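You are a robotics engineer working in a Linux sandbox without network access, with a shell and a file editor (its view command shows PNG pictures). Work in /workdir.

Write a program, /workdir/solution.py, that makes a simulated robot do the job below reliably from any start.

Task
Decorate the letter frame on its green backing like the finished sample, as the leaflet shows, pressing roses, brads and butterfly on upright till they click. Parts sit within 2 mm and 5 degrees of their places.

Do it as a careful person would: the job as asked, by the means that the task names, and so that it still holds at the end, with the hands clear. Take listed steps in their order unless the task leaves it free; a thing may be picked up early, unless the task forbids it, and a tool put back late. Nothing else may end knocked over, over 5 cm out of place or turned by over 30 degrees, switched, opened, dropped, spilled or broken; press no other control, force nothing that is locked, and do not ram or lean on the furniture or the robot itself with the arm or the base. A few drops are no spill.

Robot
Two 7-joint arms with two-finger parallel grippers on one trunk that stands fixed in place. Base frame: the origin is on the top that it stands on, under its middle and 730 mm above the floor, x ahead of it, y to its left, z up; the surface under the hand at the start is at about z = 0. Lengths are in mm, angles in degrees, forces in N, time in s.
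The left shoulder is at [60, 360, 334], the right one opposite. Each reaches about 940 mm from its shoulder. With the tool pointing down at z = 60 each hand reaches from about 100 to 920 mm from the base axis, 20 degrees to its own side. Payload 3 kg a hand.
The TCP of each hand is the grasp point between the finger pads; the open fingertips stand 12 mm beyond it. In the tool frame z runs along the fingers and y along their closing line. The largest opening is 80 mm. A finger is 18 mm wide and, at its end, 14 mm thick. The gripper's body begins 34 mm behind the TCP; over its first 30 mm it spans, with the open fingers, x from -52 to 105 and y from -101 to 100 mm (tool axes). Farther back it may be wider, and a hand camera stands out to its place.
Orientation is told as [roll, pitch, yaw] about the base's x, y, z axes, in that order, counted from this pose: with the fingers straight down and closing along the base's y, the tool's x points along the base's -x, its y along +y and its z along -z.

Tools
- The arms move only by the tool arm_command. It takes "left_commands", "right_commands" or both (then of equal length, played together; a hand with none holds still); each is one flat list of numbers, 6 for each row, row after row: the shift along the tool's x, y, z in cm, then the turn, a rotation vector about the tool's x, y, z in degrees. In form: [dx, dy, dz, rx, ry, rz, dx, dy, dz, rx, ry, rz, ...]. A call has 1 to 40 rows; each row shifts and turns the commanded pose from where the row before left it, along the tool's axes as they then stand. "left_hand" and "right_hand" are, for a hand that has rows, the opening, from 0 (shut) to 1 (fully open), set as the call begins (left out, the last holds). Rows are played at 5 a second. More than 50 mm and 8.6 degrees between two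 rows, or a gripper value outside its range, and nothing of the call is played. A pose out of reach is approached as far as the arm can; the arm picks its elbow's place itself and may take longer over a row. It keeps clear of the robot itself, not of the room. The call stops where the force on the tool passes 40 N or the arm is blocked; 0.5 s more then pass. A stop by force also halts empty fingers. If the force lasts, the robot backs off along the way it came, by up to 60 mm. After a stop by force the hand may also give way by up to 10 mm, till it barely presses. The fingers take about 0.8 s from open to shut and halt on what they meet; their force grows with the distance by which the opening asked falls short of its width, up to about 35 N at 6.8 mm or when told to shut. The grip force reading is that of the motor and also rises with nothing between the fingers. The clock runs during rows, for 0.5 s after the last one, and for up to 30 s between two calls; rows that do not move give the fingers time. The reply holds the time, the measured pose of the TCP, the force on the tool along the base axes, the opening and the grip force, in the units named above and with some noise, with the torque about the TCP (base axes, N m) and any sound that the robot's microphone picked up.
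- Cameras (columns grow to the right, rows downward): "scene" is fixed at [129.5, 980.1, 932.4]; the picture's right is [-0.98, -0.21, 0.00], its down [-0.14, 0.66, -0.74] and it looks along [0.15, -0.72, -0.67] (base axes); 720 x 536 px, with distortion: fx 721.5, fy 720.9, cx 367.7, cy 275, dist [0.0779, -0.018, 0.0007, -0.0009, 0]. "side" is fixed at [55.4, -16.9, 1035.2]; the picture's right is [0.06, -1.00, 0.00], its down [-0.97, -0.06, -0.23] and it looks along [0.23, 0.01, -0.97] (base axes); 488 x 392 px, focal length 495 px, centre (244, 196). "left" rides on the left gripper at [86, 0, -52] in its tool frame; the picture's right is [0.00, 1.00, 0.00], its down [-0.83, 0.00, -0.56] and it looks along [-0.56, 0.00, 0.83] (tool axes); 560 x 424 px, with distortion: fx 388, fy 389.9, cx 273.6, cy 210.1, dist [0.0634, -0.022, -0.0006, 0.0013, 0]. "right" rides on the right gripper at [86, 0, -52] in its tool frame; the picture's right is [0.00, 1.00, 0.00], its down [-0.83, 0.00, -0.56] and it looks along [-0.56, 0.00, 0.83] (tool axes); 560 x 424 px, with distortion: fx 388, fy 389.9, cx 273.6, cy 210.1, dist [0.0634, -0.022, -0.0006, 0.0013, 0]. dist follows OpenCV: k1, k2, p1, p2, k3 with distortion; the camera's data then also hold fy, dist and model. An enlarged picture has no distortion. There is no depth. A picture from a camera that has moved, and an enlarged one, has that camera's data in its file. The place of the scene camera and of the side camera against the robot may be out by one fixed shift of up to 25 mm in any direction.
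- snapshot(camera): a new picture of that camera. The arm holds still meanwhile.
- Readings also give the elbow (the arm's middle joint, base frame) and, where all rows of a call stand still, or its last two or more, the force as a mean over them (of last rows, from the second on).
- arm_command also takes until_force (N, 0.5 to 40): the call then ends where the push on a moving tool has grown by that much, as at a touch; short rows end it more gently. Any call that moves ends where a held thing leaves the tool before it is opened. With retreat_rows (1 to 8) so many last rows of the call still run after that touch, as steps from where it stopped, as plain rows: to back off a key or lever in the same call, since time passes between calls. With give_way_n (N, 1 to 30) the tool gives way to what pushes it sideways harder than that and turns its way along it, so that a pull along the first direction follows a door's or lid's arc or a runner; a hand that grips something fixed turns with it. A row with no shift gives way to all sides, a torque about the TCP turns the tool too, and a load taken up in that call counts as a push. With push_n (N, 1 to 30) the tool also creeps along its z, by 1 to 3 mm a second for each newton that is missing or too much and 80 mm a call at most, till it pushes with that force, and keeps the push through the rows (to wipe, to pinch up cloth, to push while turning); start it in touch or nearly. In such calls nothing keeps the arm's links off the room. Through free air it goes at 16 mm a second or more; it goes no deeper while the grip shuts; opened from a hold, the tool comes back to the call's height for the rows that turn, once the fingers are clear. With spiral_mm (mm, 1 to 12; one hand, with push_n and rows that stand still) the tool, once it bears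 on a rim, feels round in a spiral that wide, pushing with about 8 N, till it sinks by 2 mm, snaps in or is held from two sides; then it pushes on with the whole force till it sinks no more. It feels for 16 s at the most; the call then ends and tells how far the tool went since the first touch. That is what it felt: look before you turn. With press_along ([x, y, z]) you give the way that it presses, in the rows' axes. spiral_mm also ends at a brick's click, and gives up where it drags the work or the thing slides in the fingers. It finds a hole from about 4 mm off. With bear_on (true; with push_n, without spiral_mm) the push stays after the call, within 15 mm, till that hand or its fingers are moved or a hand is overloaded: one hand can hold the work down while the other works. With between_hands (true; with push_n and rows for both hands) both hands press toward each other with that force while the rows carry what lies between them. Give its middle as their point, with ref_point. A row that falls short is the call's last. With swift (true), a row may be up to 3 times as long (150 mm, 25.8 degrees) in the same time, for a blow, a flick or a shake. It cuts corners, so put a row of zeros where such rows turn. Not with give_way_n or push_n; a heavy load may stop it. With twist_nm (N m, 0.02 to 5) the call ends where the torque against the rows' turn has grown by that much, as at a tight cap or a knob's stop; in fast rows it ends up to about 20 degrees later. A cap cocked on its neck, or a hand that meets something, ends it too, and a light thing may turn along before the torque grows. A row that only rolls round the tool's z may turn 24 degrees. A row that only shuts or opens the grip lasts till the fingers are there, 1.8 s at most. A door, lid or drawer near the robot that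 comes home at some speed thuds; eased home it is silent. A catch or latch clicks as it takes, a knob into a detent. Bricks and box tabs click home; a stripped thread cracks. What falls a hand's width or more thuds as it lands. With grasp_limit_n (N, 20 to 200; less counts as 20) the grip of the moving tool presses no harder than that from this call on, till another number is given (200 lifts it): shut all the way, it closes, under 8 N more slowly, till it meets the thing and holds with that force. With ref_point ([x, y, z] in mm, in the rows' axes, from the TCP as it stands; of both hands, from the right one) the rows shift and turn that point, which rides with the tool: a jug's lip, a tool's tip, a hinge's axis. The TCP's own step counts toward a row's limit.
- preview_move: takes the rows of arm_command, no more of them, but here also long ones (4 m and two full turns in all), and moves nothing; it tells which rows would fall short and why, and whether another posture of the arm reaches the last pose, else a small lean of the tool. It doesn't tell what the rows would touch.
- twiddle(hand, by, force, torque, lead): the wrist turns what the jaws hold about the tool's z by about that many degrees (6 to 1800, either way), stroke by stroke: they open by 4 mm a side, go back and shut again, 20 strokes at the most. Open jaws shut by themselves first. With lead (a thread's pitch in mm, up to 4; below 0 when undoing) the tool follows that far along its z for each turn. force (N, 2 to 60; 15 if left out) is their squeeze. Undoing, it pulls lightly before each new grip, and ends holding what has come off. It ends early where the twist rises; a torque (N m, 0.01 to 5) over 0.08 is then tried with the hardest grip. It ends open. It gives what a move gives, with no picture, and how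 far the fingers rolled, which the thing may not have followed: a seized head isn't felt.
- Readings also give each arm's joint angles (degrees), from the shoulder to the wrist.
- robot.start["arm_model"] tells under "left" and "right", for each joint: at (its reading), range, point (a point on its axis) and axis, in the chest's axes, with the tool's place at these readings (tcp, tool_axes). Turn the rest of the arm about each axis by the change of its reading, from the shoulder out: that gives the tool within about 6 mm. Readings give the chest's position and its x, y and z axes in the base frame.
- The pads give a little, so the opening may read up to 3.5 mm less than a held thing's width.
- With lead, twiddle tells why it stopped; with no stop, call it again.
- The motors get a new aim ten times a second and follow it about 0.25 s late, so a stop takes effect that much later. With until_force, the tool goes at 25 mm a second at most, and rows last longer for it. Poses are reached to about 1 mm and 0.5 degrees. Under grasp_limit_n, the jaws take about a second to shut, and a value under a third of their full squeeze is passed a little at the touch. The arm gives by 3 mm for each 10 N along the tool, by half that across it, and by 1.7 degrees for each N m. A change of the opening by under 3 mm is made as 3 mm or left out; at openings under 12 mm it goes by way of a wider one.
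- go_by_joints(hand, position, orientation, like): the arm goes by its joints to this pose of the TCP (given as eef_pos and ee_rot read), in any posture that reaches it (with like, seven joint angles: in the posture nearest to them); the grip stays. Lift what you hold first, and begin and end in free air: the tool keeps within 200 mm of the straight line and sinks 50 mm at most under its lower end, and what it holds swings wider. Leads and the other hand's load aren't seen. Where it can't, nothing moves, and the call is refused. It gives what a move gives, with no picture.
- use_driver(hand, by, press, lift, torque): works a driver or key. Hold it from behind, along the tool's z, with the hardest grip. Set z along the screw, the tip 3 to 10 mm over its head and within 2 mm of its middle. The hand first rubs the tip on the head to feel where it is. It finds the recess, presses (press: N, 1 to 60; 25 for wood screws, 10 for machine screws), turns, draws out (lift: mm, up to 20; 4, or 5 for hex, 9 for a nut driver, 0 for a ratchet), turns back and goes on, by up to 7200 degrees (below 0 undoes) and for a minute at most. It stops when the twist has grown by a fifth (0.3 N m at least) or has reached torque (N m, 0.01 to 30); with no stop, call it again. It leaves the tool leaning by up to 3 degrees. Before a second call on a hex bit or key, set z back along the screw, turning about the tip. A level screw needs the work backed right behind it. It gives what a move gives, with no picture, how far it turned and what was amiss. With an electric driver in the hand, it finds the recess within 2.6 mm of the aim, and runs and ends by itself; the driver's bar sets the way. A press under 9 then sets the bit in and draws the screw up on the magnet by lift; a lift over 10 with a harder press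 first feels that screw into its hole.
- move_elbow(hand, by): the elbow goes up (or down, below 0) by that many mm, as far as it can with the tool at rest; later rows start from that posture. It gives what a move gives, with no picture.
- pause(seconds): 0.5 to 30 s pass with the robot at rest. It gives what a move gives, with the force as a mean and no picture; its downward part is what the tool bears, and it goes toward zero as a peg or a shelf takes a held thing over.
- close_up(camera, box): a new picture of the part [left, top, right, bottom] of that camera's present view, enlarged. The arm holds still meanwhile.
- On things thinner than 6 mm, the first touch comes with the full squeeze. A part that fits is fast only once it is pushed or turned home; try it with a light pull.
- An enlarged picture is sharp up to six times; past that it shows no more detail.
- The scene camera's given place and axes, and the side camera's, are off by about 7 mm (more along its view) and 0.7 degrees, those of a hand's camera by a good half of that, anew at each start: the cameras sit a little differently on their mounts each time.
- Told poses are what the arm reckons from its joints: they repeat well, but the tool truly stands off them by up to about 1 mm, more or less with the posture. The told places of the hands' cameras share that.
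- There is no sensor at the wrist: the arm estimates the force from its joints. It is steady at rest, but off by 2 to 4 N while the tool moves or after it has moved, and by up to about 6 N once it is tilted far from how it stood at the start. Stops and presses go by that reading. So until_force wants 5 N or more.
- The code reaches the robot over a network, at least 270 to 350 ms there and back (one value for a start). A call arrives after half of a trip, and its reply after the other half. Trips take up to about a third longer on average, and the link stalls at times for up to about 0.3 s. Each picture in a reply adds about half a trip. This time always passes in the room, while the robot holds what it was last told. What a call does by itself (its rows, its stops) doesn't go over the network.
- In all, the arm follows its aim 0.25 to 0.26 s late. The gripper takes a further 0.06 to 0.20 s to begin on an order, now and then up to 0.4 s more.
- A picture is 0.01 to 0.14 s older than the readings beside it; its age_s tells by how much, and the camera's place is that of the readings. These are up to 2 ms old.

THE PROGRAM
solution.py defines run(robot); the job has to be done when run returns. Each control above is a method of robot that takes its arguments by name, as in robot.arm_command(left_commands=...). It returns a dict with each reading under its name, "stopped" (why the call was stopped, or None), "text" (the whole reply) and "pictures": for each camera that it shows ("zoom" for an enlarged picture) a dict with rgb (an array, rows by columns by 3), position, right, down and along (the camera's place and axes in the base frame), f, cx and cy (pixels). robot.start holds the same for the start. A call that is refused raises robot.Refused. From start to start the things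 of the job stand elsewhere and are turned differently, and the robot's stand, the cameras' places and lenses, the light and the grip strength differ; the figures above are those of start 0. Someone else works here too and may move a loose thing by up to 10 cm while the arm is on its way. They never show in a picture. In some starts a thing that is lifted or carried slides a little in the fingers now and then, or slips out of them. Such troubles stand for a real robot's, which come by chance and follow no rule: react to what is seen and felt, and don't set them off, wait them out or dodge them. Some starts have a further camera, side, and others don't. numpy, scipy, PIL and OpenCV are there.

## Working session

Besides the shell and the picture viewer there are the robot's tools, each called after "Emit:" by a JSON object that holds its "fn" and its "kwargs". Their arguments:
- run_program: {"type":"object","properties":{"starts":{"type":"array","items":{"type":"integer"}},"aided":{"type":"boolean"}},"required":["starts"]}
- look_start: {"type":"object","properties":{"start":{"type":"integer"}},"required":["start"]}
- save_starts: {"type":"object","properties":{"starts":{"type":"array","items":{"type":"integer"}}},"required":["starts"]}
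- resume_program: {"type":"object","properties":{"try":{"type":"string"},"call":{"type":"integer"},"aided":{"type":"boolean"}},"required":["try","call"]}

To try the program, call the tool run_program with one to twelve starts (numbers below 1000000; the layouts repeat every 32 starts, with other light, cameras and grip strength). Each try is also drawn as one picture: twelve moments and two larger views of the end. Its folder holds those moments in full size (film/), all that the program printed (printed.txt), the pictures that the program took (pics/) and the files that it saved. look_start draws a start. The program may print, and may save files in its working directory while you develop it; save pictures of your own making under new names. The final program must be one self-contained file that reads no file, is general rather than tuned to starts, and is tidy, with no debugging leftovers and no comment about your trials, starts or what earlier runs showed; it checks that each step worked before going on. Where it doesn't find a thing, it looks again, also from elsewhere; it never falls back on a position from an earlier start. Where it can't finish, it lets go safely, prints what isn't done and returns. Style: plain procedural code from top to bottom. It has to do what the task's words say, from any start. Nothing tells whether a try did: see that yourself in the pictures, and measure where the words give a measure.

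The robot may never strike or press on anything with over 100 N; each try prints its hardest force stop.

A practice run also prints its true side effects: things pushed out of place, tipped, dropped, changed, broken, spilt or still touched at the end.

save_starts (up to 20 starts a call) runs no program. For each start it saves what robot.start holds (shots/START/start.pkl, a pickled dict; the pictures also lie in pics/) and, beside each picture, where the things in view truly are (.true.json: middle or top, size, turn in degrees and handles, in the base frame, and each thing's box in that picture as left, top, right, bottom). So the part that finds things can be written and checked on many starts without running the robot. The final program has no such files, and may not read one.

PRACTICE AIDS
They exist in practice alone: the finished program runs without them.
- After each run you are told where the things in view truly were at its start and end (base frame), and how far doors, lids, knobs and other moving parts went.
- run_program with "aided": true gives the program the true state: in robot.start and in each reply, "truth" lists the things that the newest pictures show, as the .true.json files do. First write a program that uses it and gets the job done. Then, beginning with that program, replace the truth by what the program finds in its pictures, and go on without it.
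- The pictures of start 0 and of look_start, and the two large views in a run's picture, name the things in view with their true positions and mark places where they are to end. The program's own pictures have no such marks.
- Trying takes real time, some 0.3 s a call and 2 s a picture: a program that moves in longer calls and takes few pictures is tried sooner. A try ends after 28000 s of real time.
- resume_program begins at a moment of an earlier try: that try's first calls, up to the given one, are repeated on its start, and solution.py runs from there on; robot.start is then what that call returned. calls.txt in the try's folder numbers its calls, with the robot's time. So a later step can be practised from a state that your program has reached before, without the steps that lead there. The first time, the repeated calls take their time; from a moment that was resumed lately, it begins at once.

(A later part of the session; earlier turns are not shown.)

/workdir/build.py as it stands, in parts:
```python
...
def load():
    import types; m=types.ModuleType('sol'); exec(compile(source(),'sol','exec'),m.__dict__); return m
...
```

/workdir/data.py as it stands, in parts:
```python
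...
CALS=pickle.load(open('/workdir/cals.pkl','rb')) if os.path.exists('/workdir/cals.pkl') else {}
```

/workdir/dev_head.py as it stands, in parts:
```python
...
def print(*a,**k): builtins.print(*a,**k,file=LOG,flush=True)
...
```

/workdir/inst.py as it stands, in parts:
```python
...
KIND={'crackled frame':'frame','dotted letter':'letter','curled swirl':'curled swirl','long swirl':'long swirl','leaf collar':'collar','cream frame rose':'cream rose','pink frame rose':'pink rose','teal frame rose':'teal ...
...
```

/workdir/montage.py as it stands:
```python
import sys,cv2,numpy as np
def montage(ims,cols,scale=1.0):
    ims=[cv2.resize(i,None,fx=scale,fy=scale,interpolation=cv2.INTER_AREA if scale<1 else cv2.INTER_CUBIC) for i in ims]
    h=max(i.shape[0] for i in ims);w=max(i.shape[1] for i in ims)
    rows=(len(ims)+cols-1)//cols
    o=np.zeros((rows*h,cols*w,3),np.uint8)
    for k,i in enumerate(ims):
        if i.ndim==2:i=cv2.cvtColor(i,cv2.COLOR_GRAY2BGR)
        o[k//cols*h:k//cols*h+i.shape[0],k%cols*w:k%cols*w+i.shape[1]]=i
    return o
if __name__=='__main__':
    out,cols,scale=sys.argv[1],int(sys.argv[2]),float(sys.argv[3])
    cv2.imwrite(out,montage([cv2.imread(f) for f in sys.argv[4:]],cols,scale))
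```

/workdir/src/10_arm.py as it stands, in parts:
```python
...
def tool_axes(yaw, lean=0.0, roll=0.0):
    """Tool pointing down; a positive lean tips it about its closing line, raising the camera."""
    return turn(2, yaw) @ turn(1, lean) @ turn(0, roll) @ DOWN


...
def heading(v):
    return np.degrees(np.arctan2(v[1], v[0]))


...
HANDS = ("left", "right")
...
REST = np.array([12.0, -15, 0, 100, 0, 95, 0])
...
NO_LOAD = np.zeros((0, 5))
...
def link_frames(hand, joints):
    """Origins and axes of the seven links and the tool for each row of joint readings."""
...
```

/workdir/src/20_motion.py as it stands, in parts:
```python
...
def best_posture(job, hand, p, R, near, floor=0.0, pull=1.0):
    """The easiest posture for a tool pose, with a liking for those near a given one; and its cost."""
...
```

```bash
cd /workdir; cut -c1-200 src/40_tables.py | head -70; cat src/42_shapes.py src/45_fitting.py src/50_spotting.py
```

```text
# ---------------------------------------------------------------- the parts' forms, in mm: u to the right, v up, then height

FRAME_HOLES = [(-36, 91), (26, -95)]
CURLED_PATH = [(4, 7.1, 2.5), (8.7, 9.9, 3.2), (10.3, 15.4, 3.9), (7.1, 21.7, 4.5), (0.9, 23.2, 4.7), (-6.2, 19.6, 5),
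               (-9, 9.6, 5.4), (-7, -2.4, 5.4), (-1.3, -13.4, 5.5), (6.5, -20.6, 5.5), (16.4, -24.9, 3.1)]
LONG_PATH = [(-15.9, 21.9, 3), (-11.8, 26.5, 3.9), (-6.3, 28.9, 4.6), (2.4, 25.7, 5.3), (8.1, 15.4, 5.8), (8.9, 3, 6),
             (6.4, -11, 5.9), (-1.4, -23.5, 5.7), (-9.1, -28.9, 4.6), (-17, -31.9, 2.8)]
LETTER_HALF = [(10.8, 51.6), (29.8, -37.6), (33.7, -37.6), (34, -45.5), (8.1, -45.6), (8, -37.7), (12.4, -37.8),
               (9.2, -20.7)]
LETTER_EYE = [(0, 29.4), (6.9, -8)]
WINGS = [
         (3.4, 2.2, 6.1, 8.1, 12.8, 14.7, 20.2, 17.3, 25.8, 15.3, 26.9, 11.6, 23.2, 4.1, 15.9, -0.2, 7.9, -0.8, 4.2, 0.2),
         (3.3, -3.1, 5.1, -9, 9.2, -14.6, 14, -16, 18.9, -13.2, 20.2, -8.8, 18.8, -4.5, 12.9, -2.7, 7.4, -1.5, 4.3, -2)]
LEAF = [(8.3, 3.1, 5.5), (10, 6.7, 6.5), (15.1, 9.3, 8.2), (19.8, 8.2, 8.2), (24, 4.5, 6.7), (26.8, 0.3, 5.6)]

# Five points on the rim of each petal.
TEAL_PETALS = [
    (-10.4, 4.4, 12.2, -10.5, 8, 12.9, -7, 11.3, 12.6, -3, 12.4, 11.6, -0.1, 11.5, 10),
    (-0.1, 11.7, 11.5, 2.4, 12.4, 11.8, 8.1, 10.6, 10.9, 11.6, 6.4, 9.1, 11.3, 3, 9.3),
    (11.6, 2.8, 10.5, 13.2, -0.2, 11.9, 12.7, -5.9, 11.2, 9.7, -9.6, 12.1, 5.2, -8.8, 10.3),
    (5.1, -9.3, 13.5, 2.5, -13.3, 12.8, -2.5, -14.8, 11.9, -7.9, -13.7, 10.9, -9.8, -8.3, 10),
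    (-6.6, -8.1, 11.1, -10.6, -7.6, 10.8, -13.5, -3, 11.1, -13.1, 2.1, 11.5, -10.8, 5.1, 10.1),
    (-6.3, 5.5, 11.9, -3.4, 8.4, 13.7, 0.6, 9.9, 15, 3.7, 10, 14.6, 6.7, 7.4, 13.7),
    (6.1, 7.8, 13.2, 8, 4.8, 15.3, 9.9, 0, 15.4, 9.5, -2.5, 14.1, 6, -5.6, 11.3),
    (6.5, -6.2, 13.6, 4.1, -8.9, 15.9, -0.9, -11, 16, -3.8, -9.6, 15.7, -6.6, -6.2, 13.3),
    (-6.3, -7.3, 14.3, -9.7, -3.6, 14.8, -11.7, 0.9, 14.2, -10.1, 3.7, 13.3, -7.4, 5.6, 10.1),
    (-7.2, 0.4, 13.6, -5.7, 4, 16.6, -2.4, 5.2, 18.2, 1.3, 6.5, 17.2, 3.7, 4.7, 14.4),
    (4.5, 7.4, 13.3, 6.3, 3.9, 15.3, 6.8, 0.8, 16.9, 5.3, -3.8, 16.7, 2.2, -6, 15.6),
    (4, -7.8, 15.6, -1.2, -6.3, 17.2, -4.9, -4.4, 17.6, -6, -1.6, 16.4, -5.4, 2.5, 14.8)]
PINK_PETALS = [
    (-11.9, 8.2, 10.9, -12.2, 11.6, 11.7, -9.5, 17.1, 11.7, -6.4, 18.3, 11.2, -1.7, 15.3, 10.6),
    (-2.1, 15, 10.6, 0.9, 16.6, 11.9, 4.4, 17.2, 12.2, 6.9, 15.8, 10.6, 8.2, 13.7, 8.2),
    (11.3, 13.9, 10.4, 13.2, 11.2, 11.5, 18.8, 7.5, 11.3, 16.8, 3.2, 9.8, 12.7, 0.5, 7.5),
    (13.8, -0.8, 12, 17.1, -3.3, 12.5, 18.4, -6.7, 12.1, 15.9, -11.4, 11.2, 9.6, -12.9, 11.3),
    (9.3, -11.1, 13.3, 9.1, -14.5, 13.8, 5.8, -16.7, 11.8, 2.1, -16.3, 11.4, -0.3, -14.2, 10),
    (-6.5, -13.4, 11.2, -10.5, -13.4, 11.9, -13.2, -11, 11.5, -14, -5.1, 10.1, -12.7, -2.3, 7.7),
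    (-13.4, -2.1, 10.6, -17.2, -0.5, 11.3, -19.6, 2.6, 12.4, -16.2, 7.8, 10.8, -11.3, 9.8, 9.1),
    (-8.2, 11.8, 13.5, -4, 14.1, 15.9, 3.4, 15, 16.4, 9.7, 12, 14.8, 12.3, 5.8, 12.8),
    (12.2, 2.9, 15.4, 13.2, -1.4, 15.4, 11.2, -7, 15.7, 8.8, -10.2, 14.2, 5.5, -10.3, 13.4),
    (5.1, -6.9, 13.8, 3.7, -12, 16, -1.2, -13.6, 17.6, -6.7, -11.5, 16.5, -9.4, -6.8, 14.8),
    (-8.8, -5.1, 13.1, -12.5, -2.4, 15.3, -13.7, 2.5, 17.3, -11.2, 7.1, 16, -7.3, 11.4, 13.9),
    (-9.7, 7.6, 16.9, -3.7, 8.1, 18.6, 2.7, 7.7, 18.7, 6.4, 4.5, 18.2, 8.2, 0, 17.2),
    (8.4, 2.4, 14.2, 8.2, -1.4, 17.4, 5.8, -3.7, 19.4, 1.1, -4.2, 19.5, -2.2, -7.5, 17.4),
    (0.2, -9.1, 16.5, -3.1, -6, 19.2, -5.2, -2.5, 20, -5.5, 1.6, 20.4, -3.8, 5.1, 19.3)]
CREAM_PETALS = [
    (-13.9, 7.5, 13.9, -15.4, 13.8, 12.9, -12, 21.4, 12.1, -7.7, 20.9, 10.7, -3.5, 19.1, 9.5),
    (-6.3, 15.1, 11.4, -3.7, 18.4, 14.4, -1.5, 20.5, 15.3, 3.8, 18.5, 12.9, 8.5, 16, 9.2),
    (8.5, 13.9, 11.6, 13.2, 15.2, 13.7, 18.2, 11.4, 12.7, 20.1, 7, 10.8, 16.7, 3, 8.8),
    (17.3, 3, 14.7, 20.7, -0.6, 13.3, 20.8, -6.2, 13.2, 16.8, -9.5, 13.1, 12.5, -9.8, 10.4),
    (12.6, -10, 10.9, 12.1, -14.1, 12.7, 5, -20.3, 13.4, 1.7, -18.6, 11.4, -2.1, -15.1, 9.2),
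    (-1.6, -15, 12.6, -4.9, -18.8, 12.6, -10.5, -18.3, 12.2, -15, -14.3, 13.4, -14.8, -9.5, 11.7),
    (-13.9, -9.1, 13.3, -18.8, -8.2, 12.8, -20.9, -1.5, 10.9, -19, 2.2, 10.2, -13.3, 4.2, 8.9),
    (-13.8, 5.8, 13.9, -10.8, 10.5, 14.4, -6.5, 13.4, 14.7, -1.7, 15.4, 13.8, 2.5, 13.6, 11.7),
    (4.4, 14.7, 18.5, 8.4, 12.9, 18.1, 12.9, 7.4, 17.2, 15.7, 0.6, 15.3, 13.5, -4.5, 12.3),
    (12.4, -5.2, 14.5, 10.9, -9.9, 17.2, 7.6, -12.9, 18.6, 3.2, -13.7, 17.6, -1.2, -14, 15.5),
    (-4.4, -12.5, 13.3, -10.9, -11.8, 14.8, -13.5, -6.6, 16.6, -14, -0.6, 16.5, -12.9, 2.8, 13.3),
    (-11.3, 4.5, 20.2, -6.6, 6.5, 21.2, -2, 5.8, 22.9, 2.2, 6.5, 23.1, 7.9, 3.1, 22.2),
    (8.7, 8.8, 19.6, 7.9, 2.6, 20.6, 7.5, -2.3, 20.5, 4, -7.8, 19.5, -0.3, -9.6, 17.1),
    (-0.1, -13.2, 18.5, -3.9, -9.2, 19.2, -6.9, -4.3, 20.2, -7.7, 0.4, 22, -6, 5.9, 23.2)]
def spline(points, count):
    """Points on a smooth curve through the given ones."""
    run = np.r_[0, np.cumsum(norm(np.diff(np.array(points)[:, :2], axis=0), axis=1))]
    return CubicSpline(run, points, bc_type="natural")(np.linspace(0, run[-1], count))


def stroke(path):
    """The outline of a pen stroke with round ends, along rows of u, v and half its width."""
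    path = spline(path, 36)
    index = np.r_[0:36, [35] * 5, 35:-1:-1, [0] * 5]
    angle = np.radians(heading(np.gradient(path[:, :2], axis=0).T)[index] + np.r_[[-90] * 36, -60:90:30, [90] * 36, 120:270:30])
    return path[index, :2] + path[index, 2:] * np.c_[np.cos(angle), np.sin(angle)]


def at_heights(outline, *heights):
    return [np.c_[outline, np.full(len(outline), float(z))] for z in heights]


def mirrored(half, factor=(-1, 1)):
    return np.r_[half, np.array(half)[::-1] * factor]


def turned_solid(profile, u=0.0, v=0.0):
    """Points on a round body with these pairs of radius and height."""
    return np.concatenate([at_heights(circle(radius, u, v, 28), z)[0] for radius, z in profile])


def shape_of(lumps=(), sheets=(), top=(), under=()):
    """A part's form: convex lumps and flat sheets, with the lines that show from above and from below."""
    pieces = list(lumps) + list(sheets)
    ends = np.cumsum([len(piece) for piece in pieces])
    cloud = np.concatenate(pieces)
    return SimpleNamespace(
        cloud=cloud, pieces=[(slice(end - len(piece), end), i < len(lumps)) for i, (piece, end) in enumerate(zip(pieces, ends))],
        top=np.concatenate([np.zeros((0, 6)), *top]), under=np.concatenate([np.zeros((0, 6)), *under]),
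        middle=np.array([0, 0, cloud[:, 2].max() / 2]), radius=norm(cloud[:, :2], axis=1).max())


def foot_lines(radius):
    return [ring(circle(radius), 0), ring(circle(2.55), 0, 0.8)]


def rose_shape(petals, stem):
    rims = [spline(np.reshape(petal, (-1, 3)), 12) for petal in petals]
    root = turned_solid([(stem - 2, 7.5)])[::4]
    heart = turned_solid([(stem - 2, 7.5), (4, np.max(rims, (0, 1))[2])])
    lumps = [np.r_[rim, root] for rim in rims] + [heart, turned_solid([(stem, 0), (stem, 7.5)])]
    return shape_of(lumps, top=[with_tangents(rim)[1:-1] for rim in rims], under=foot_lines(stem))


def brad_shape(strokes):
    body = turned_solid([(8.9, 0), (8.9, 5), (8.9, 9.6), (8.2, 10.3), (6, 10.9)])
    lines = [ring(stroke(np.c_[path, [0.74] * len(path)]), 11.2, 0.7) for path in strokes]
    return shape_of([body], top=lines, under=foot_lines(8.9))


def swirl_shape(path, sockets):
    outline = stroke(path)
    return shape_of([turned_solid([(4.8, 0), (4.8, 6)], *socket) for socket in sockets],
                    at_heights(outline, 5.7, 8, 10), [ring(outline, 10)])


def make_shapes():
    """The forms of all kinds of parts; each has its origin on its underside."""
    border = np.r_[rectangle(163.7, 203.7)[[0, 1, 2, 3, 0]], rectangle(76, 112, 0, 4)[[0, 1, 2, 3, 0]]]
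    holes = [ring(circle(3.3, *peg), 8) for peg in FRAME_HOLES]
    letter, eye = mirrored(LETTER_HALF), mirrored(LETTER_EYE)[1:]
    wings = [spline(np.reshape(wing, (-1, 2)), 32) * (side, 1) for wing in WINGS for side in (1, -1)]
    body = np.concatenate(at_heights(stroke([(0, -8.8, 3.4), (0, 8.8, 3.4)])[::3], 8, 12.7))
    leaves = [mirrored(LEAF, (1, -1, 1)) @ turn(2, 72 * i).T for i in range(5)]
    dome = [(7, 0), (7, 4)] + [(7 * np.cos(a), 8.2 + 7.2 * np.sin(a)) for a in np.linspace(0, 1.5, 8)]
    bow = np.radians(np.linspace(-3, 314, 12))
    return {
        "frame": shape_of([], at_heights(border, 0, 8), [ring(border[:4], 8, 3), ring(border[5:9], 8, 2)] + holes),
        "curled swirl": swirl_shape(CURLED_PATH, [(-9, 8), (6, -20)]),
        "long swirl": swirl_shape(LONG_PATH, [(7.5, 15), (-2, -24)]),
        "letter": shape_of([turned_solid([(5, 0), (5, 6)], *foot) for foot in [(0, 36), (-19, -33), (19, -38)]],
                           at_heights(np.r_[letter, letter[:1], eye, eye[:1]], 6.2, 10, 13.5),
                           [ring(letter, 13.5, 2), ring(eye, 13.5, 2)]),
        "butterfly": shape_of([np.concatenate(at_heights(wing, 5, 11.7)) for wing in wings] + [body] + [turned_solid([(8.2, 0), (8.2, 6)])],
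                              top=[ring(wing, 11.7) for wing in wings], under=foot_lines(8.2)),
        "collar": shape_of(leaves + [turned_solid([(8, 0), (8.9, 8)])], top=[ring(circle(8.9), 8), ring(circle(2.55), 8, 0.8)]),
        "pearl": shape_of([turned_solid(dome)], under=foot_lines(7)),
        "brass brad": brad_shape([[(-2.9, 4.5), (-2.9, -4.6)], circle(2.8, 0, -1.75, 12)[np.r_[7:12, 0:6]]]),
        "steel brad": brad_shape([[(-3.1, 0), (3.1, 0)], np.c_[3.1 * np.cos(bow), 3.6 * np.sin(bow)]]),
        "teal rose": rose_shape(TEAL_PETALS, 7.3),
        "pink rose": rose_shape(PINK_PETALS, 7.3),
        "cream rose": rose_shape(CREAM_PETALS, 7.3)}
# ---------------------------------------------------------------- fitting forms to pictures

def paint(canvas, shape, pixels, value=1):
    """Fills a part's picture, given where its points fall."""
    fine = np.int32(np.clip(pixels, -4000, 4000) * 16)
    for span, convex in shape.pieces:
        cv2.fillPoly(canvas, [cv2.convexHull(fine[span]) if convex else fine[span]], value, shift=4)
    return canvas


def expected_edges(view, shape, p, R, detail=260):
    """The edges that a part shows in a picture: pixels, outward normals, depths, and which lie on its silhouette."""
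    points = shape.cloud @ R.T + p
    pixels = project(view, points)
    zoom = (detail - 6) / np.ptp(pixels, axis=0).max()
    corner = pixels.min(0) - 3 / zoom
    canvas = paint(np.zeros((detail, detail), np.uint8), shape, (pixels - corner) * zoom)
    contour = max(cv2.findContours(canvas, cv2.RETR_EXTERNAL, cv2.CHAIN_APPROX_NONE)[0], key=len)[:, 0] / zoom + corner
    near = contour[(np.arange(0, len(contour), 2 + detail // 60)[:, None] + np.arange(-3, 4)) % len(contour)]
    rim, normals = near[:, 2:5].mean(1), unit(near[:, 4:].sum(1) - near[:, :3].sum(1))[:, ::-1] * [-1, 1]
    nearest = ((pixels * pixels).sum(1) - 2 * rim @ pixels.T).argmin(1)
    facing = unit(view.position - p) @ R[:, 2]
    lines = carried(shape.top if facing > 0.3 else shape.under if facing < -0.15 else shape.top[:0], p, R)
    marks, across, _ = traced(view, lines)
    depths = (np.r_[points[nearest], lines[:, :3]] - view.position) @ view.axes[2]
    return np.r_[rim, marks], np.r_[normals, across], np.maximum(depths, 1), np.arange(len(depths)) < len(rim)


def edge_worth(view, steepness):
    return steepness ** 2 / (steepness ** 2 + view.grain ** 2)


def nearby_edges(view, pixels, normals, scale, spread):
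    """The offset in mm from each expected point to the edges near it, and how well one of them suits (0 to 1)."""
    offsets = np.linspace(-2.6, 2.6, 15 + 2 * int(6 * spread)) * spread
    profile = edge_profiles(view, pixels, normals, scale, offsets)
    before, here, after = profile[:, :-2], profile[:, 1:-1], profile[:, 2:]
    crest = (here > before) & (here >= after)
    places = offsets[1:-1] + crest * (offsets[1] - offsets[0]) * (after - before) / (4 * here - 2 * before - 2 * after + 1e-9)
    weights = crest * edge_worth(view, here) * np.exp(-0.5 * (places / spread) ** 2)
    pull = weights * np.sqrt(here) + 1e-12
    return (pull * places).sum(1) / pull.sum(1), weights.max(1)


def refine(views, shape, p, R, firmness, spreads=(1.5, 1.5, 1, 1, 0.6, 0.6, 0.4, 0.4, 0.3, 0.3)):
    """Moves a part's pose until its edges lie on those of the pictures; gives the pose and the share of edges found.

    Firmness tells how strongly its middle's x, y, z and its three turns keep to where they began.
    """
    middle = first_middle = p + R @ shape.middle
    first_axes, hold = R, np.diag(np.square(firmness))
    for spread in spreads:
        stiffness, push, found = hold.copy(), hold @ np.r_[first_middle - middle, twist_of(first_axes @ R.T)], []
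        for view in views:
            pixels, normals, depths, _ = expected_edges(view, shape, middle - R @ shape.middle, R)
            scale = view.f / depths
            offsets, worth = nearby_edges(view, pixels, normals, scale, max(spread, 1.2 / scale.mean()))
            seen = in_picture(view, pixels) & ~behind_fingers(view, pixels)
            rays = np.c_[(pixels - view.centre) / view.f, np.ones(len(pixels))]
            across = np.c_[normals, -(normals * rays[:, :2]).sum(1)] @ view.axes
            arms = view.position + depths[:, None] * rays @ view.axes - middle
            slopes = np.c_[across, np.radians(np.cross(arms, across))]
            weighted = slopes.T * seen * worth / (worth + 0.25)
            stiffness, push = stiffness + weighted @ slopes, push + weighted @ offsets
            found.append(worth[seen].sum() / max(seen.sum(), 0.3 * len(seen)))
        step = np.linalg.solve(stiffness + np.diag([0.3, 0.3, 0.3, 0.003, 0.003, 0.003]), push)
        middle, R = middle + step[:3], twist(step[3:]) @ R
    return middle - R @ shape.middle, R, np.mean(found)
# ---------------------------------------------------------------- telling which part lies how

def direction_maps(view):
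    """For eight directions of an edge's normal, how good such an edge is at each pixel."""
    if view.directions is None:
        gx, gy = view.slopes
        xx, xy, yy = ((a * b).sum(2) for a, b in ((gx, gx), (gx, gy), (gy, gy)))
        worth = edge_worth(view, np.sqrt(xx + yy)) * (view.hidden == 0)
        cos, sin = (xx - yy) / (xx + yy + 1e-9), 2 * xy / (xx + yy + 1e-9)
        view.directions = [np.float32(worth * (0.5 + 0.5 * (cos * np.cos(a) + sin * np.sin(a))) ** 4) for a in np.arange(8) * np.pi / 4]
    return view.directions


def resting(shape, R, point):
    """The origin of a part that is turned like this and rests with its middle over a point of a level surface."""
    p = point - R @ shape.middle
    p[2] = point[2] - (shape.cloud @ R[2]).min()
    return p


def scan(view, shape, turns, point, reach, keep=3):
    """The likeliest poses of a part that rests within reach of a point, turned in one of these ways."""
    scale = view.f / ((point - view.position) @ view.axes[2])
    cell = max(scale * (0.3 + shape.radius / 24), 1.0)
    span, pad = int(reach * scale / cell) + 1, int((reach + 1.5 * shape.radius + 20) * scale / cell) + 3
    corner = project(view, point) - pad * cell
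    width = np.ones((int(cell * 0.8) * 2 + 1,) * 2, np.uint8)
    shrink = np.array([[cell, 0, corner[0]], [0, cell, corner[1]]])
    maps = [cv2.warpAffine(cv2.dilate(m, width), shrink, (2 * pad, 2 * pad), flags=cv2.WARP_INVERSE_MAP) for m in direction_maps(view)]
    maps = np.array([cv2.GaussianBlur(m, (0, 0), 0.6) - 0.7 * cv2.blur(m, (9, 9)) for m in maps])
    windows = np.lib.stride_tricks.sliding_window_view(maps, (2 * span + 1,) * 2, (1, 2))
    ranked = []
    for R in turns:
        p = resting(shape, R, point)
        pixels, normals, _, _ = expected_edges(view, shape, p, R, 70)
        x, y = np.clip(np.rint((pixels - corner) / cell).astype(int) - span, 0, windows.shape[1] - 1).T
        votes = windows[np.rint(heading(normals.T) / 22.5).astype(int) % 8, y, x].mean(0)
        shift = (np.array(np.unravel_index(votes.argmax(), votes.shape))[::-1] - span) * cell
        middle = p + R @ shape.middle
        ranked.append((votes.max(), p + on_level(view, project(view, middle) + shift, middle[2]) - middle, R))
    return [(p, R) for _, p, R in sorted(ranked, key=lambda r: -r[0])[:keep]]


def tint_of(rgb):
    """How much redder and how much bluer than green a colour is."""
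    tone = np.log(np.asarray(rgb, float) + 4)
    return tone[..., ::2] - tone[..., 1:2]


def colour_within(view, shape, p, R):
    mask = paint(np.zeros_like(view.hidden), shape, project(view, shape.cloud @ R.T + p))
    return cv2.mean(view.rgb, cv2.erode(mask, None) & ~view.hidden)[:3]


def ways_to_lie(kind, tipped):
    """The turns in which a kind of part may rest: on its underside, or tipped over."""
    spec = KINDS[kind]
    if not tipped:
        return turn(2, np.arange(0, spec.period, np.clip(260 / spec.shape.radius, 3, 12)))
    spins = turn(2, np.arange(0, 360, 20) if "rose" in kind else [0])
    return [turn(2, yaw) @ turn(0, tilt) @ spin for tilt in spec.tipped for yaw in range(0, 360, 15) for spin in spins]
```

```bash
cd /workdir; cat build.py dev_head.py run6.py data.py inst.py t3.py t_cal.py
```

```text
import glob,sys
def source(skip=()):
    return '\n\n'.join(open(f).read().rstrip()+'\n' for f in sorted(glob.glob('/workdir/src/*.py')) if not any(k in f for k in skip))
def load():
    import types; m=types.ModuleType('sol'); exec(compile(source(),'sol','exec'),m.__dict__); return m
if __name__=='__main__':
    s=source()
    for f in sys.argv[1:]: s+='\n\n'+open(f).read()
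    open('/workdir/solution.py','w').write(s)
import pickle,time,os,builtins
LOG=open('log.txt','a')
def print(*a,**k): builtins.print(*a,**k,file=LOG,flush=True)
def spy(job):
    class Spy:
        Refused=job.robot.Refused
        def __init__(s,r): s.r=r; s.start=r.start; s.n=0
        def __getattr__(s,k):
            def f(**a):
                s.n+=1
                try: r=getattr(s.r,k)(**a)
                except s.Refused as e:
                    print('REFUSED',k,e,*([a['hand'],np.round(a['position']),np.round(a['orientation']),np.round(a['like']),'from',joints_now(job,a['hand']).round(),clearance(job,a['hand'],np.array([a['like'],joints_now(job,a['hand'])])).round()] if 'like' in a else [])); raise
                if k in('snapshot','close_up','preview_move'): return r
                h=a.get('hand') or ('left' if 'left_commands' in a else 'right')
                extra=[l for l in r['text'].split('\n') if not l.startswith(('t:','left_','right_','chest','left joints allow','right joints allow'))]
                opts={k:v for k,v in a.items() if k not in('hand','position','orientation','like') and 'commands' not in k}
                print(f"  [{s.n}] t{r.get('t')} {k[:3]} {h[0]} {r.get(h+'_eef_pos')} {r.get(h+'_ee_rot')} F{r.get(h+'_wrist_force')} o{r.get(h+'_opening')}/{r.get(h+'_finger_force')} J{np.round(r.get(h+'_joint angles',0)).astype(int).tolist()}".replace(', ',','),opts or '',*extra)
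                return r
            return f
    job.robot=Spy(job.robot)
def new_job(robot,yb=0):
    job=SimpleNamespace(robot=robot,now=robot.start,random=np.random.default_rng(0),backing=(np.array([354.,yb,14]),np.eye(3)),
        fixed_cameras=[robot.start['pictures'][c]['position'] for c in('scene','side') if c in robot.start['pictures']])
    job.load={h:NO_LOAD for h in HANDS}; job.fix={h:np.zeros(6) for h in HANDS}
    job.aim={h:pose(job,h) for h in HANDS}; spy(job); return job
import json
def run(robot):
    T=robot.start['truth']; T=T['things'] if isinstance(T,dict) else T
    fr=[t for t in T if 'frame' in t['name']][0]['centre']
    s=[k for k in range(32) if any(t['centre']==fr for t in json.load(open(f'/workdir/shots/{k}/pics/000_scene.true.json'))['things'])][0]
    T=json.load(open(f'/workdir/shots/{s}/pics/000_scene.true.json'))['things']
    yb=json.load(open('/workdir/yb.json'))[s]; job=new_job(robot,yb); D=[]
    def shot(h,tag,P=None,sz=None,**k):
        v=photograph(job,h,P,sz); D.append(dict(tag=tag,hand=h,png=cv2.imencode('.png',v.rgb)[1],position=v.told[0],right=v.told[1][0],down=v.told[1][1],along=v.told[1][2],f=v.f,cx=v.centre[0],cy=v.centre[1],t=job.now['t'],J=joints_now(job,h),**k)); return v
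    B=np.array([354.,yb,14])
    for h,ys,yaw in(('left',(380,190,0),-90),('right',(-80,-260,-440),90)):
        for y in ys:
            try: stand_to_see(job,[h],np.array([310.,max(y,yb-450),0]),[(34,0,430)],[yaw]); shot(h,'survey')
            except Setback as e: print('FAIL survey',e)
        for yaws,st in(([-90,-75,-105],(30,0,300)),([0,15,-15],(0,34,200)),([90,75,60],(30,0,220)),([60,75,90,45],(0,40,200)),([-60,-75,-90,-45],(0,40,200))):
            try: stand_to_see(job,[h],B,[st],np.array(yaws)-(35 if h=='left' else -35)); shot(h,'cal')
            except Setback as e: print('FAIL cal',e)
    order=sorted(range(len(T)),key=lambda i:T[i]['centre'][1])
    for i in order:
        t=T[i]; P=np.array(t['centre'],float); big=max(t['size']); sz=big*1.25+28; far=1.7 if big>150 else 1
        hs=['left'] if P[1]>60 and norm(P[:2]-[60,360])>260 else ['right'] if P[1]<-60 and norm(P[:2]-[60,-360])>260 else HANDS
        try:
            h,y0=stand_to_see(job,hs,P,[(28,0,190*far),(28,0,280*far),(15,15,300*far)]); shot(h,'top',P,sz,part=i)
            n=2 if t['tilt']>3 else 1; used=[]
            for k in range(n):
                yaws=[y0+d for d in((0,-30,30) if k==0 else range(0,360,30)) if all(abs(wrap(y0+d-u,180))>55 for u in used)]
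                h,y=stand_to_see(job,[h] if k==0 else HANDS,P,[(0,42,175*far),(55,-35,190*far),(0,36,260*far)],yaws); used.append(y); shot(h,'side',P,sz,part=i)
        except Setback as e: print('FAIL',t['name'],P,e)
    pickle.dump(dict(layout=s,views=D,truth=T,yb=yb,lens={h:{k:v for k,v in robot.start['pictures'][h].items() if k!='rgb'} for h in HANDS}),open('data.pkl','wb'))
import build,pickle,cv2,glob,numpy as np
from montage import montage
S=build.load(); globals().update({k:v for k,v in S.__dict__.items() if not k.startswith('__')})
np.set_printoptions(suppress=True,linewidth=170,precision=2)
SETS={int(f.split('start')[1].split('/')[0]):f for f in sorted(glob.glob('/workdir/runs/*/data.pkl'))}
def raw(s):
    D=pickle.load(open(SETS[s],'rb'))
    for d in D['views']: d['m']=np.array([3.58,-.05,2.44]) if (s,d['hand'])==(39,'left') else np.array([.42,0,.12])
    return D
def tool_of(d):
    A=np.array([d['right'],d['down'],d['along']]); R=A.T@CAMERA_AXES; return d['position']-R@(CAMERA_PLACE+d.get('m',0)),R
def mk(d,fix=None):
    v=view_of(dict(d,rgb=cv2.imdecode(d['png'],1)),np.zeros(6) if fix is None else fix[d['hand']],tool_of(d)[0],80); v.hand=d['hand']; v.tag=d['tag']; v.part=d.get('part'); return v
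def draw(v,lines,col=(0,0,255),im=None):
    im=v.rgb[...,::-1].copy() if im is None else im
    for q in project(v,lines[:,:3]): cv2.circle(im,tuple(np.round(q*8).astype(int).tolist()),8,col,-1,cv2.LINE_AA,3)
    return im
import os
CALS=pickle.load(open('/workdir/cals.pkl','rb')) if os.path.exists('/workdir/cals.pkl') else {}
from data import *
import mod1
KIND={'crackled frame':'frame','dotted letter':'letter','curled swirl':'curled swirl','long swirl':'long swirl','leaf collar':'collar','cream frame rose':'cream rose','pink frame rose':'pink rose','teal frame rose':'teal rose','bronze butterfly':'butterfly','brass letter brad':'brass brad','steel letter brad':'steel brad','pearl brad':'pearl'}
SH=make_shapes()
def origin(t):
    k=KIND[t['name']]; c=SH[k].cloud; off=(c.min(0)+c.max(0))/2; off[2]=t['size'][2]/2
    if 'rose' in k: off[:2]=0
    R=turn(2,t['yaw']); p=np.array(t['centre'],float)-R@off
    if t['tilt']==0: p[2]=t['foot_top_z'][0]
    return p,R
def instances(kind=None):
    for s in SETS:
        D=raw(s)
        for i,t in enumerate(D['truth']):
            if kind in(None,KIND[t['name']]):
                vs=[mk(d,CALS[s]) for d in D['views'] if d.get('part')==i]
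                if vs: yield s,t,vs
def show(v,shape,p,R,size=300,text=''):
    px,n,d,rim=expected_edges(v,shape,p,R); c=(px.min(0)+px.max(0))/2; k=size/(np.ptp(px,axis=0).max()*1.15+6)
    im=cv2.warpAffine(v.rgb[...,::-1],np.array([[k,0,size/2-c[0]*k],[0,k,size/2-c[1]*k]]),(size,size),flags=cv2.INTER_CUBIC)
    im=np.uint8(np.clip(255*(im/max(np.percentile(im,98),1))**.85,0,255))
    for q,r in zip((px-c)*k+size/2,rim): cv2.circle(im,tuple(np.round(q*8).astype(int).tolist()),6,(255,255,0) if r else (255,0,0),-1,cv2.LINE_AA,3)
    cv2.putText(im,text,(2,12),0,.4,(255,255,255)); return im
FLAT=[0,0,30,30,30,0]
if __name__=='__main__':
    import time
    ims=[]
    for k in SH:
        for s,t,vs in instances(k):
            if t['tilt']==0 and len(vs)>1:
                for v in vs[:2]:
                    t0=time.time(); p0,R0=origin(t); p,R,sc=refine([v],SH[k],p0,R0,FLAT,(3,2,1.5,1.5,1,1,.6,.6,.4,.4,.3,.3)); print(k,s,v.tag,p-p0,twist_of(R@R0.T),round(sc,2),round(v.grain,3),round(time.time()-t0,2))
                    ims.append(show(v,SH[k],p,R,255,k))
                break
    cv2.imwrite('v/a.png',montage(ims,6))
from inst import *
import time,sys
S.KINDS=KINDS={k:SimpleNamespace(shape=SH[k],period={'collar':72,'pearl':1}.get(k,360),tipped={'teal rose':[62],'pink rose':[45],'cream rose':[38],'pearl':[98,125,150,175],'brass brad':[35,90,180],'steel brad':[35,90,180]}.get(k,[])) for k in SH}
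rng=np.random.default_rng(0); rows=[]; ims=[]
for s,t,vs in instances():
    k=KIND[t['name']]
    if k=='frame': continue
    for v in vs[:2]:
        c=np.array(t['centre'],float); B,BR=CALS[s]['B'+v.hand]; c[2]=B[2]-14+(6 if t['foot_top_z'][0]>3 else 0); c[:2]+=rng.normal(0,3,2); res={}
        t0=time.time()
        for kk in SH:
            if kk=='frame': continue
            for tip in (False,True):
                if tip and (not KINDS[kk].tipped or t['tilt']<20 and 'rose' in kk): continue
                sh=SH[kk]; r=[refine([v],sh,p,R,[0,0,1,.06,.06,0],(1+sh.radius/30,1+sh.radius/30,1,1,.6,.6,.4,.3,.3)) for p,R in scan(v,sh,ways_to_lie(kk,tip),c,sh.radius*.6+8)]
                res[kk,tip]=max(r,key=lambda a:a[2])
        mine=max([a for a in res if a[0]==k],key=lambda a:res[a][2]); p,R,sc=res[mine]; other=sorted([a for a in res if a[0]!=k],key=lambda a:-res[a][2])
        rows.append(dict(s=s,k=k,tag=v.tag,hand=v.hand,t=t,res={a:(*b,colour_within(v,SH[a[0]],b[0],b[1])) for a,b in res.items()},mine=mine))
        dy=wrap(heading(R[:,0])-t['yaw'],KINDS[k].period); dp=p+R@SH[k].middle-t['centre']
        bad=abs(tilt_of(R)-t['tilt'])>7 or (abs(dy)>4 and t['tilt']<20) or sc<res[other[0]][2]
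        if bad or t['tilt']>20: print(s,k,v.tag,'tilt',t['tilt'],round(tilt_of(R)),'dyaw',round(dy,1),'sc',round(sc,2),[(a[0],int(a[1]),round(float(res[a][2]),2)) for a in other[:2]],round(time.time()-t0,1),'BAD'*int(bad),flush=True); ims.append(show(v,SH[k],p,R,150,f'{s} {k} {t["tilt"]}'))
pickle.dump(rows,open('rows.pkl','wb')); cv2.imwrite('v/a.png',montage(ims,10))
from data import *
import time
C={}
for s in SETS:
    D=raw(s); sv=[mk(d) for d in D['views'] if d['tag']=='survey']; p,R=spot_backing(sv); print(s,'rough',p,round(heading(R[:,1]),1)); C[s]={}
    for h in HANDS:
        res=[]
        for flip in (0,180):
            vs=[mk(d) for d in D['views'] if d['tag']=='cal' and d['hand']==h]; t=time.time()
            res.append(calibrate(vs,p,R@turn(2,flip)))
        f,(q,Q),a=max(res,key=lambda r:r[2]); print('  ',h,len(vs),f,q,round(heading(Q[:,1]),2),[round(r[2],2) for r in res],round(time.time()-t,1)); C[s][h]=f; C[s]['B'+h]=(q,Q)
pickle.dump(C,open('cals.pkl','wb'))
```

View /workdir/start0/pics/000_side.png

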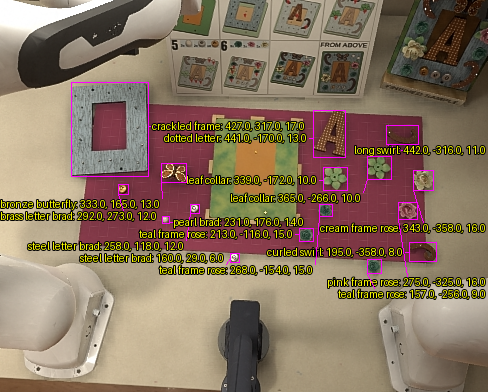

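View /workdir/start0/pics/000_scene.png

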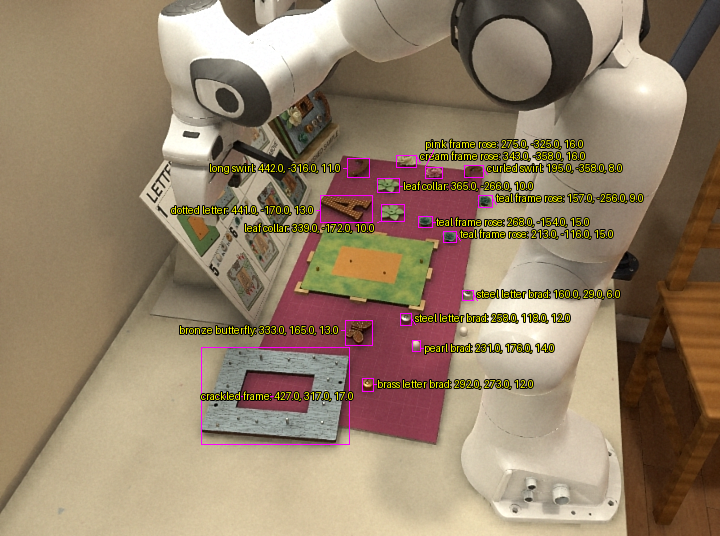

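```bash
cd /workdir; cat truth.py | head -30; python3 - <<'E'
import json,collections,numpy as np
from inst import KIND
yb=json.load(open('yb.json'))
by=collections.defaultdict(list)
for s in range(32):
    T=json.load(open(f'shots/{s}/pics/000_scene.true.json'))['things']
    for t in T:
        if t['name'] in KIND: by[KIND[t['name']]].append((s,t))
print(by['frame'][0][1])
for k,L in by.items():
    print(k,len(L),'tilts',sorted([(round(t['tilt']),s) for s,t in L if t['tilt']>0.5]))
    c=np.array([t['centre'] for s,t in L]); print('    x',c[:,0].min(),c[:,0].max(),'y',c[:,1].min(),c[:,1].max())
E
```

```text
import json,glob,numpy as np
def truth(s):
    return json.load(open(f'/workdir/shots/{s%32}/pics/000_scene.true.json'))['things']
{'name': 'crackled frame', 'centre': [427.0, 317.0, 17.0], 'size': [164.0, 204.0, 21.0], 'yaw': -83.0, 'tilt': 0, 'foot_top_z': [6.0, 27.0], 'box': [201, 347, 349, 444]}
frame 32 tilts [(2, 8), (3, 24)]
    x 173.0 427.0 y 50.0 452.0
letter 32 tilts [(5, 18)]
    x 154.0 460.0 y -392.0 55.0
curled swirl 32 tilts [(11, 0), (11, 13), (25, 1), (25, 15)]
    x 158.0 470.0 y -489.0 -85.0
long swirl 32 tilts [(9, 1), (9, 3), (9, 4), (9, 9), (9, 10), (9, 11), (9, 18), (9, 20), (9, 22), (9, 23), (9, 24), (9, 27), (14, 29), (18, 2), (18, 19)]
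    x 160.0 471.0 y -559.0 -158.0
collar 64 tilts [(5, 26), (6, 26), (7, 2), (7, 17), (22, 8)]
    x 158.0 466.0 y -561.0 130.0
cream rose 32 tilts [(2, 1), (38, 4), (38, 10), (38, 15), (38, 20), (38, 23), (38, 28)]
    x 156.0 398.0 y -578.0 -137.0
pink rose 32 tilts []
    x 155.0 461.0 y -524.0 27.0
teal rose 96 tilts [(59, 11), (59, 27), (59, 31), (62, 2), (62, 7), (62, 11), (62, 20), (62, 21), (62, 27), (63, 5), (64, 1), (64, 6), (64, 25)]
    x 155.0 480.0 y -579.0 251.0
butterfly 32 tilts [(1, 2), (1, 31), (2, 14), (2, 15), (2, 19), (2, 25), (24, 13)]
    x 156.0 333.0 y -66.0 448.0
brass brad 32 tilts [(90, 28)]
    x 155.0 488.0 y -272.0 309.0
steel brad 64 tilts [(24, 17), (24, 27), (34, 21), (40, 5), (180, 24)]
    x 58.0 487.0 y -227.0 465.0
pearl 32 tilts [(98, 2), (98, 3), (98, 22), (98, 31), (99, 16), (137, 13), (167, 7)]
    x 128.0 512.0 y -170.0 469.0
```

```bash
cd /workdir
python3 - <<'E'
from data import *
for s,c in CALS.items(): print(s,[ (c['B'+h][0].round(1).tolist(),round(heading(c['B'+h][1][:,0]),1)) for h in HANDS], c['left'],c['right'])
import json
yb=json.load(open('yb.json'))
from inst import KIND
U=[]
for s in range(32):
    T=json.load(open(f'shots/{s}/pics/000_scene.true.json'))['things']
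    U+=[t['centre'][1]-yb[s] for t in T if t['name'] in KIND]
print(np.sort(U)[[0,1,2,3,-4,-3,-2,-1]])
job=SimpleNamespace(backing=(np.array([354.,0,14]),np.eye(3)),fixed_cameras=[],load={h:NO_LOAD for h in HANDS})
import time; t=time.time()
for i in range(20): best_posture(job,'left',np.array([350.,100,20]),tool_axes(i*10),REST)
print((time.time()-t)/20, link_frames('left',REST)[0][0,7])
E
grep -n "stopped\|Stopped" runs/005_start0/*.txt | head -8; ls runs | tr '\n' ' '; tail -3 runs/012_start39/log.txt
```

```text
34 [([350.1, -105.4, 13.6], np.float64(-90.0)), ([351.5, -104.2, 12.4], np.float64(-90.1))] [ 3.33 -2.76  0.57  0.26 -0.06 -0.35] [-2.12 -2.14  1.67  0.27  0.14  0.33]
45 [([350.1, -54.4, 13.6], np.float64(-89.9)), ([348.5, -54.7, 12.7], np.float64(-90.0))] [ 1.47 -3.08 -4.57  0.14 -0.1   0.16] [-1.23  3.28  8.29  0.23  0.08 -0.02]
39 [([349.7, 95.7, 13.4], np.float64(-89.8)), ([348.8, 95.0, 12.5], np.float64(-89.9))] [-3.24  4.48 -9.23  0.18 -0.05 -0.12] [ 2.04 -0.28  1.61 -0.12  0.14  0.11]
52 [([349.1, 95.6, 13.5], np.float64(-90.0)), ([348.9, 95.7, 12.8], np.float64(-90.1))] [-1.65  2.27 -3.74  0.35 -0.21 -0.28] [-2.72  1.41 -2.59  0.19  0.27  0.12]
56 [([350.5, -5.1, 14.2], np.float64(-89.9)), ([350.9, -4.0, 12.2], np.float64(-90.0))] [ 1.35 -2.37  3.44  0.17  0.69 -0.49] [-1.62  3.68  1.78 -0.03  0.07  0.04]
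60 [([350.8, -4.4, 14.0], np.float64(-90.0)), ([351.1, -3.3, 12.2], np.float64(-90.0))] [-1.76 -1.33  2.9   0.12 -0.31 -0.05] [-4.06  2.35  1.45 -0.06  0.1   0.38]
[-389. -385. -385. -384.  378.  382.  391.  412.]
0.0022557616233825684 [511.17 264.1  569.24]
runs/005_start0/printed.txt:24:STOPPED stopped in row 6 (right hand): the force on the tool passed its limit at 92 N (the readings are from after the stop); the commanded pose is now the measured one
runs/005_start0/printed.txt:34:STOPPED stopped in row 6 (right hand): the force on the tool passed its limit at 62 N (the readings are from after the stop); the commanded pose is now the measured one
runs/005_start0/printed.txt:77:STOPPED stopped in row 6 (left hand): the force on the tool passed its limit at 80 N (the readings are from after the stop); the commanded pose is now the measured one
runs/005_start0/printed.txt:87:STOPPED stopped in row 7 (left hand): the force on the tool passed its limit at 46 N (the readings are from after the stop); the commanded pose is now the measured one
003_start0 004_start0 005_start0 006_start11 006_start13 006_start20 007_start11 008_start0 009_start34 009_start45 010_start11 011_start14 012_start39 012_start52 012_start56 012_start60   [127] t205.9 go_ r [512.0,-263.0,569.3] [0.2,-0.1,12.1] F[-0.2,1.2,-0.4] o79.9/0.0 J[9,-15,2,100,1,95,-1] 
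  [128] t208.7 go_ l [417.5,451.2,253.9] [-0.1,27.8,0.1] F[0.1,0.4,-1.1] o79.9/0.0 J[-9,-8,-3,138,-6,78,-9] 
  [130] t212.2 go_ l [215.1,538.9,322.6] [0.2,0.0,-29.7] F[0.8,-0.5,-0.6] o79.9/0.0 J[-6,-76,-35,166,-34,88,-44] 
```

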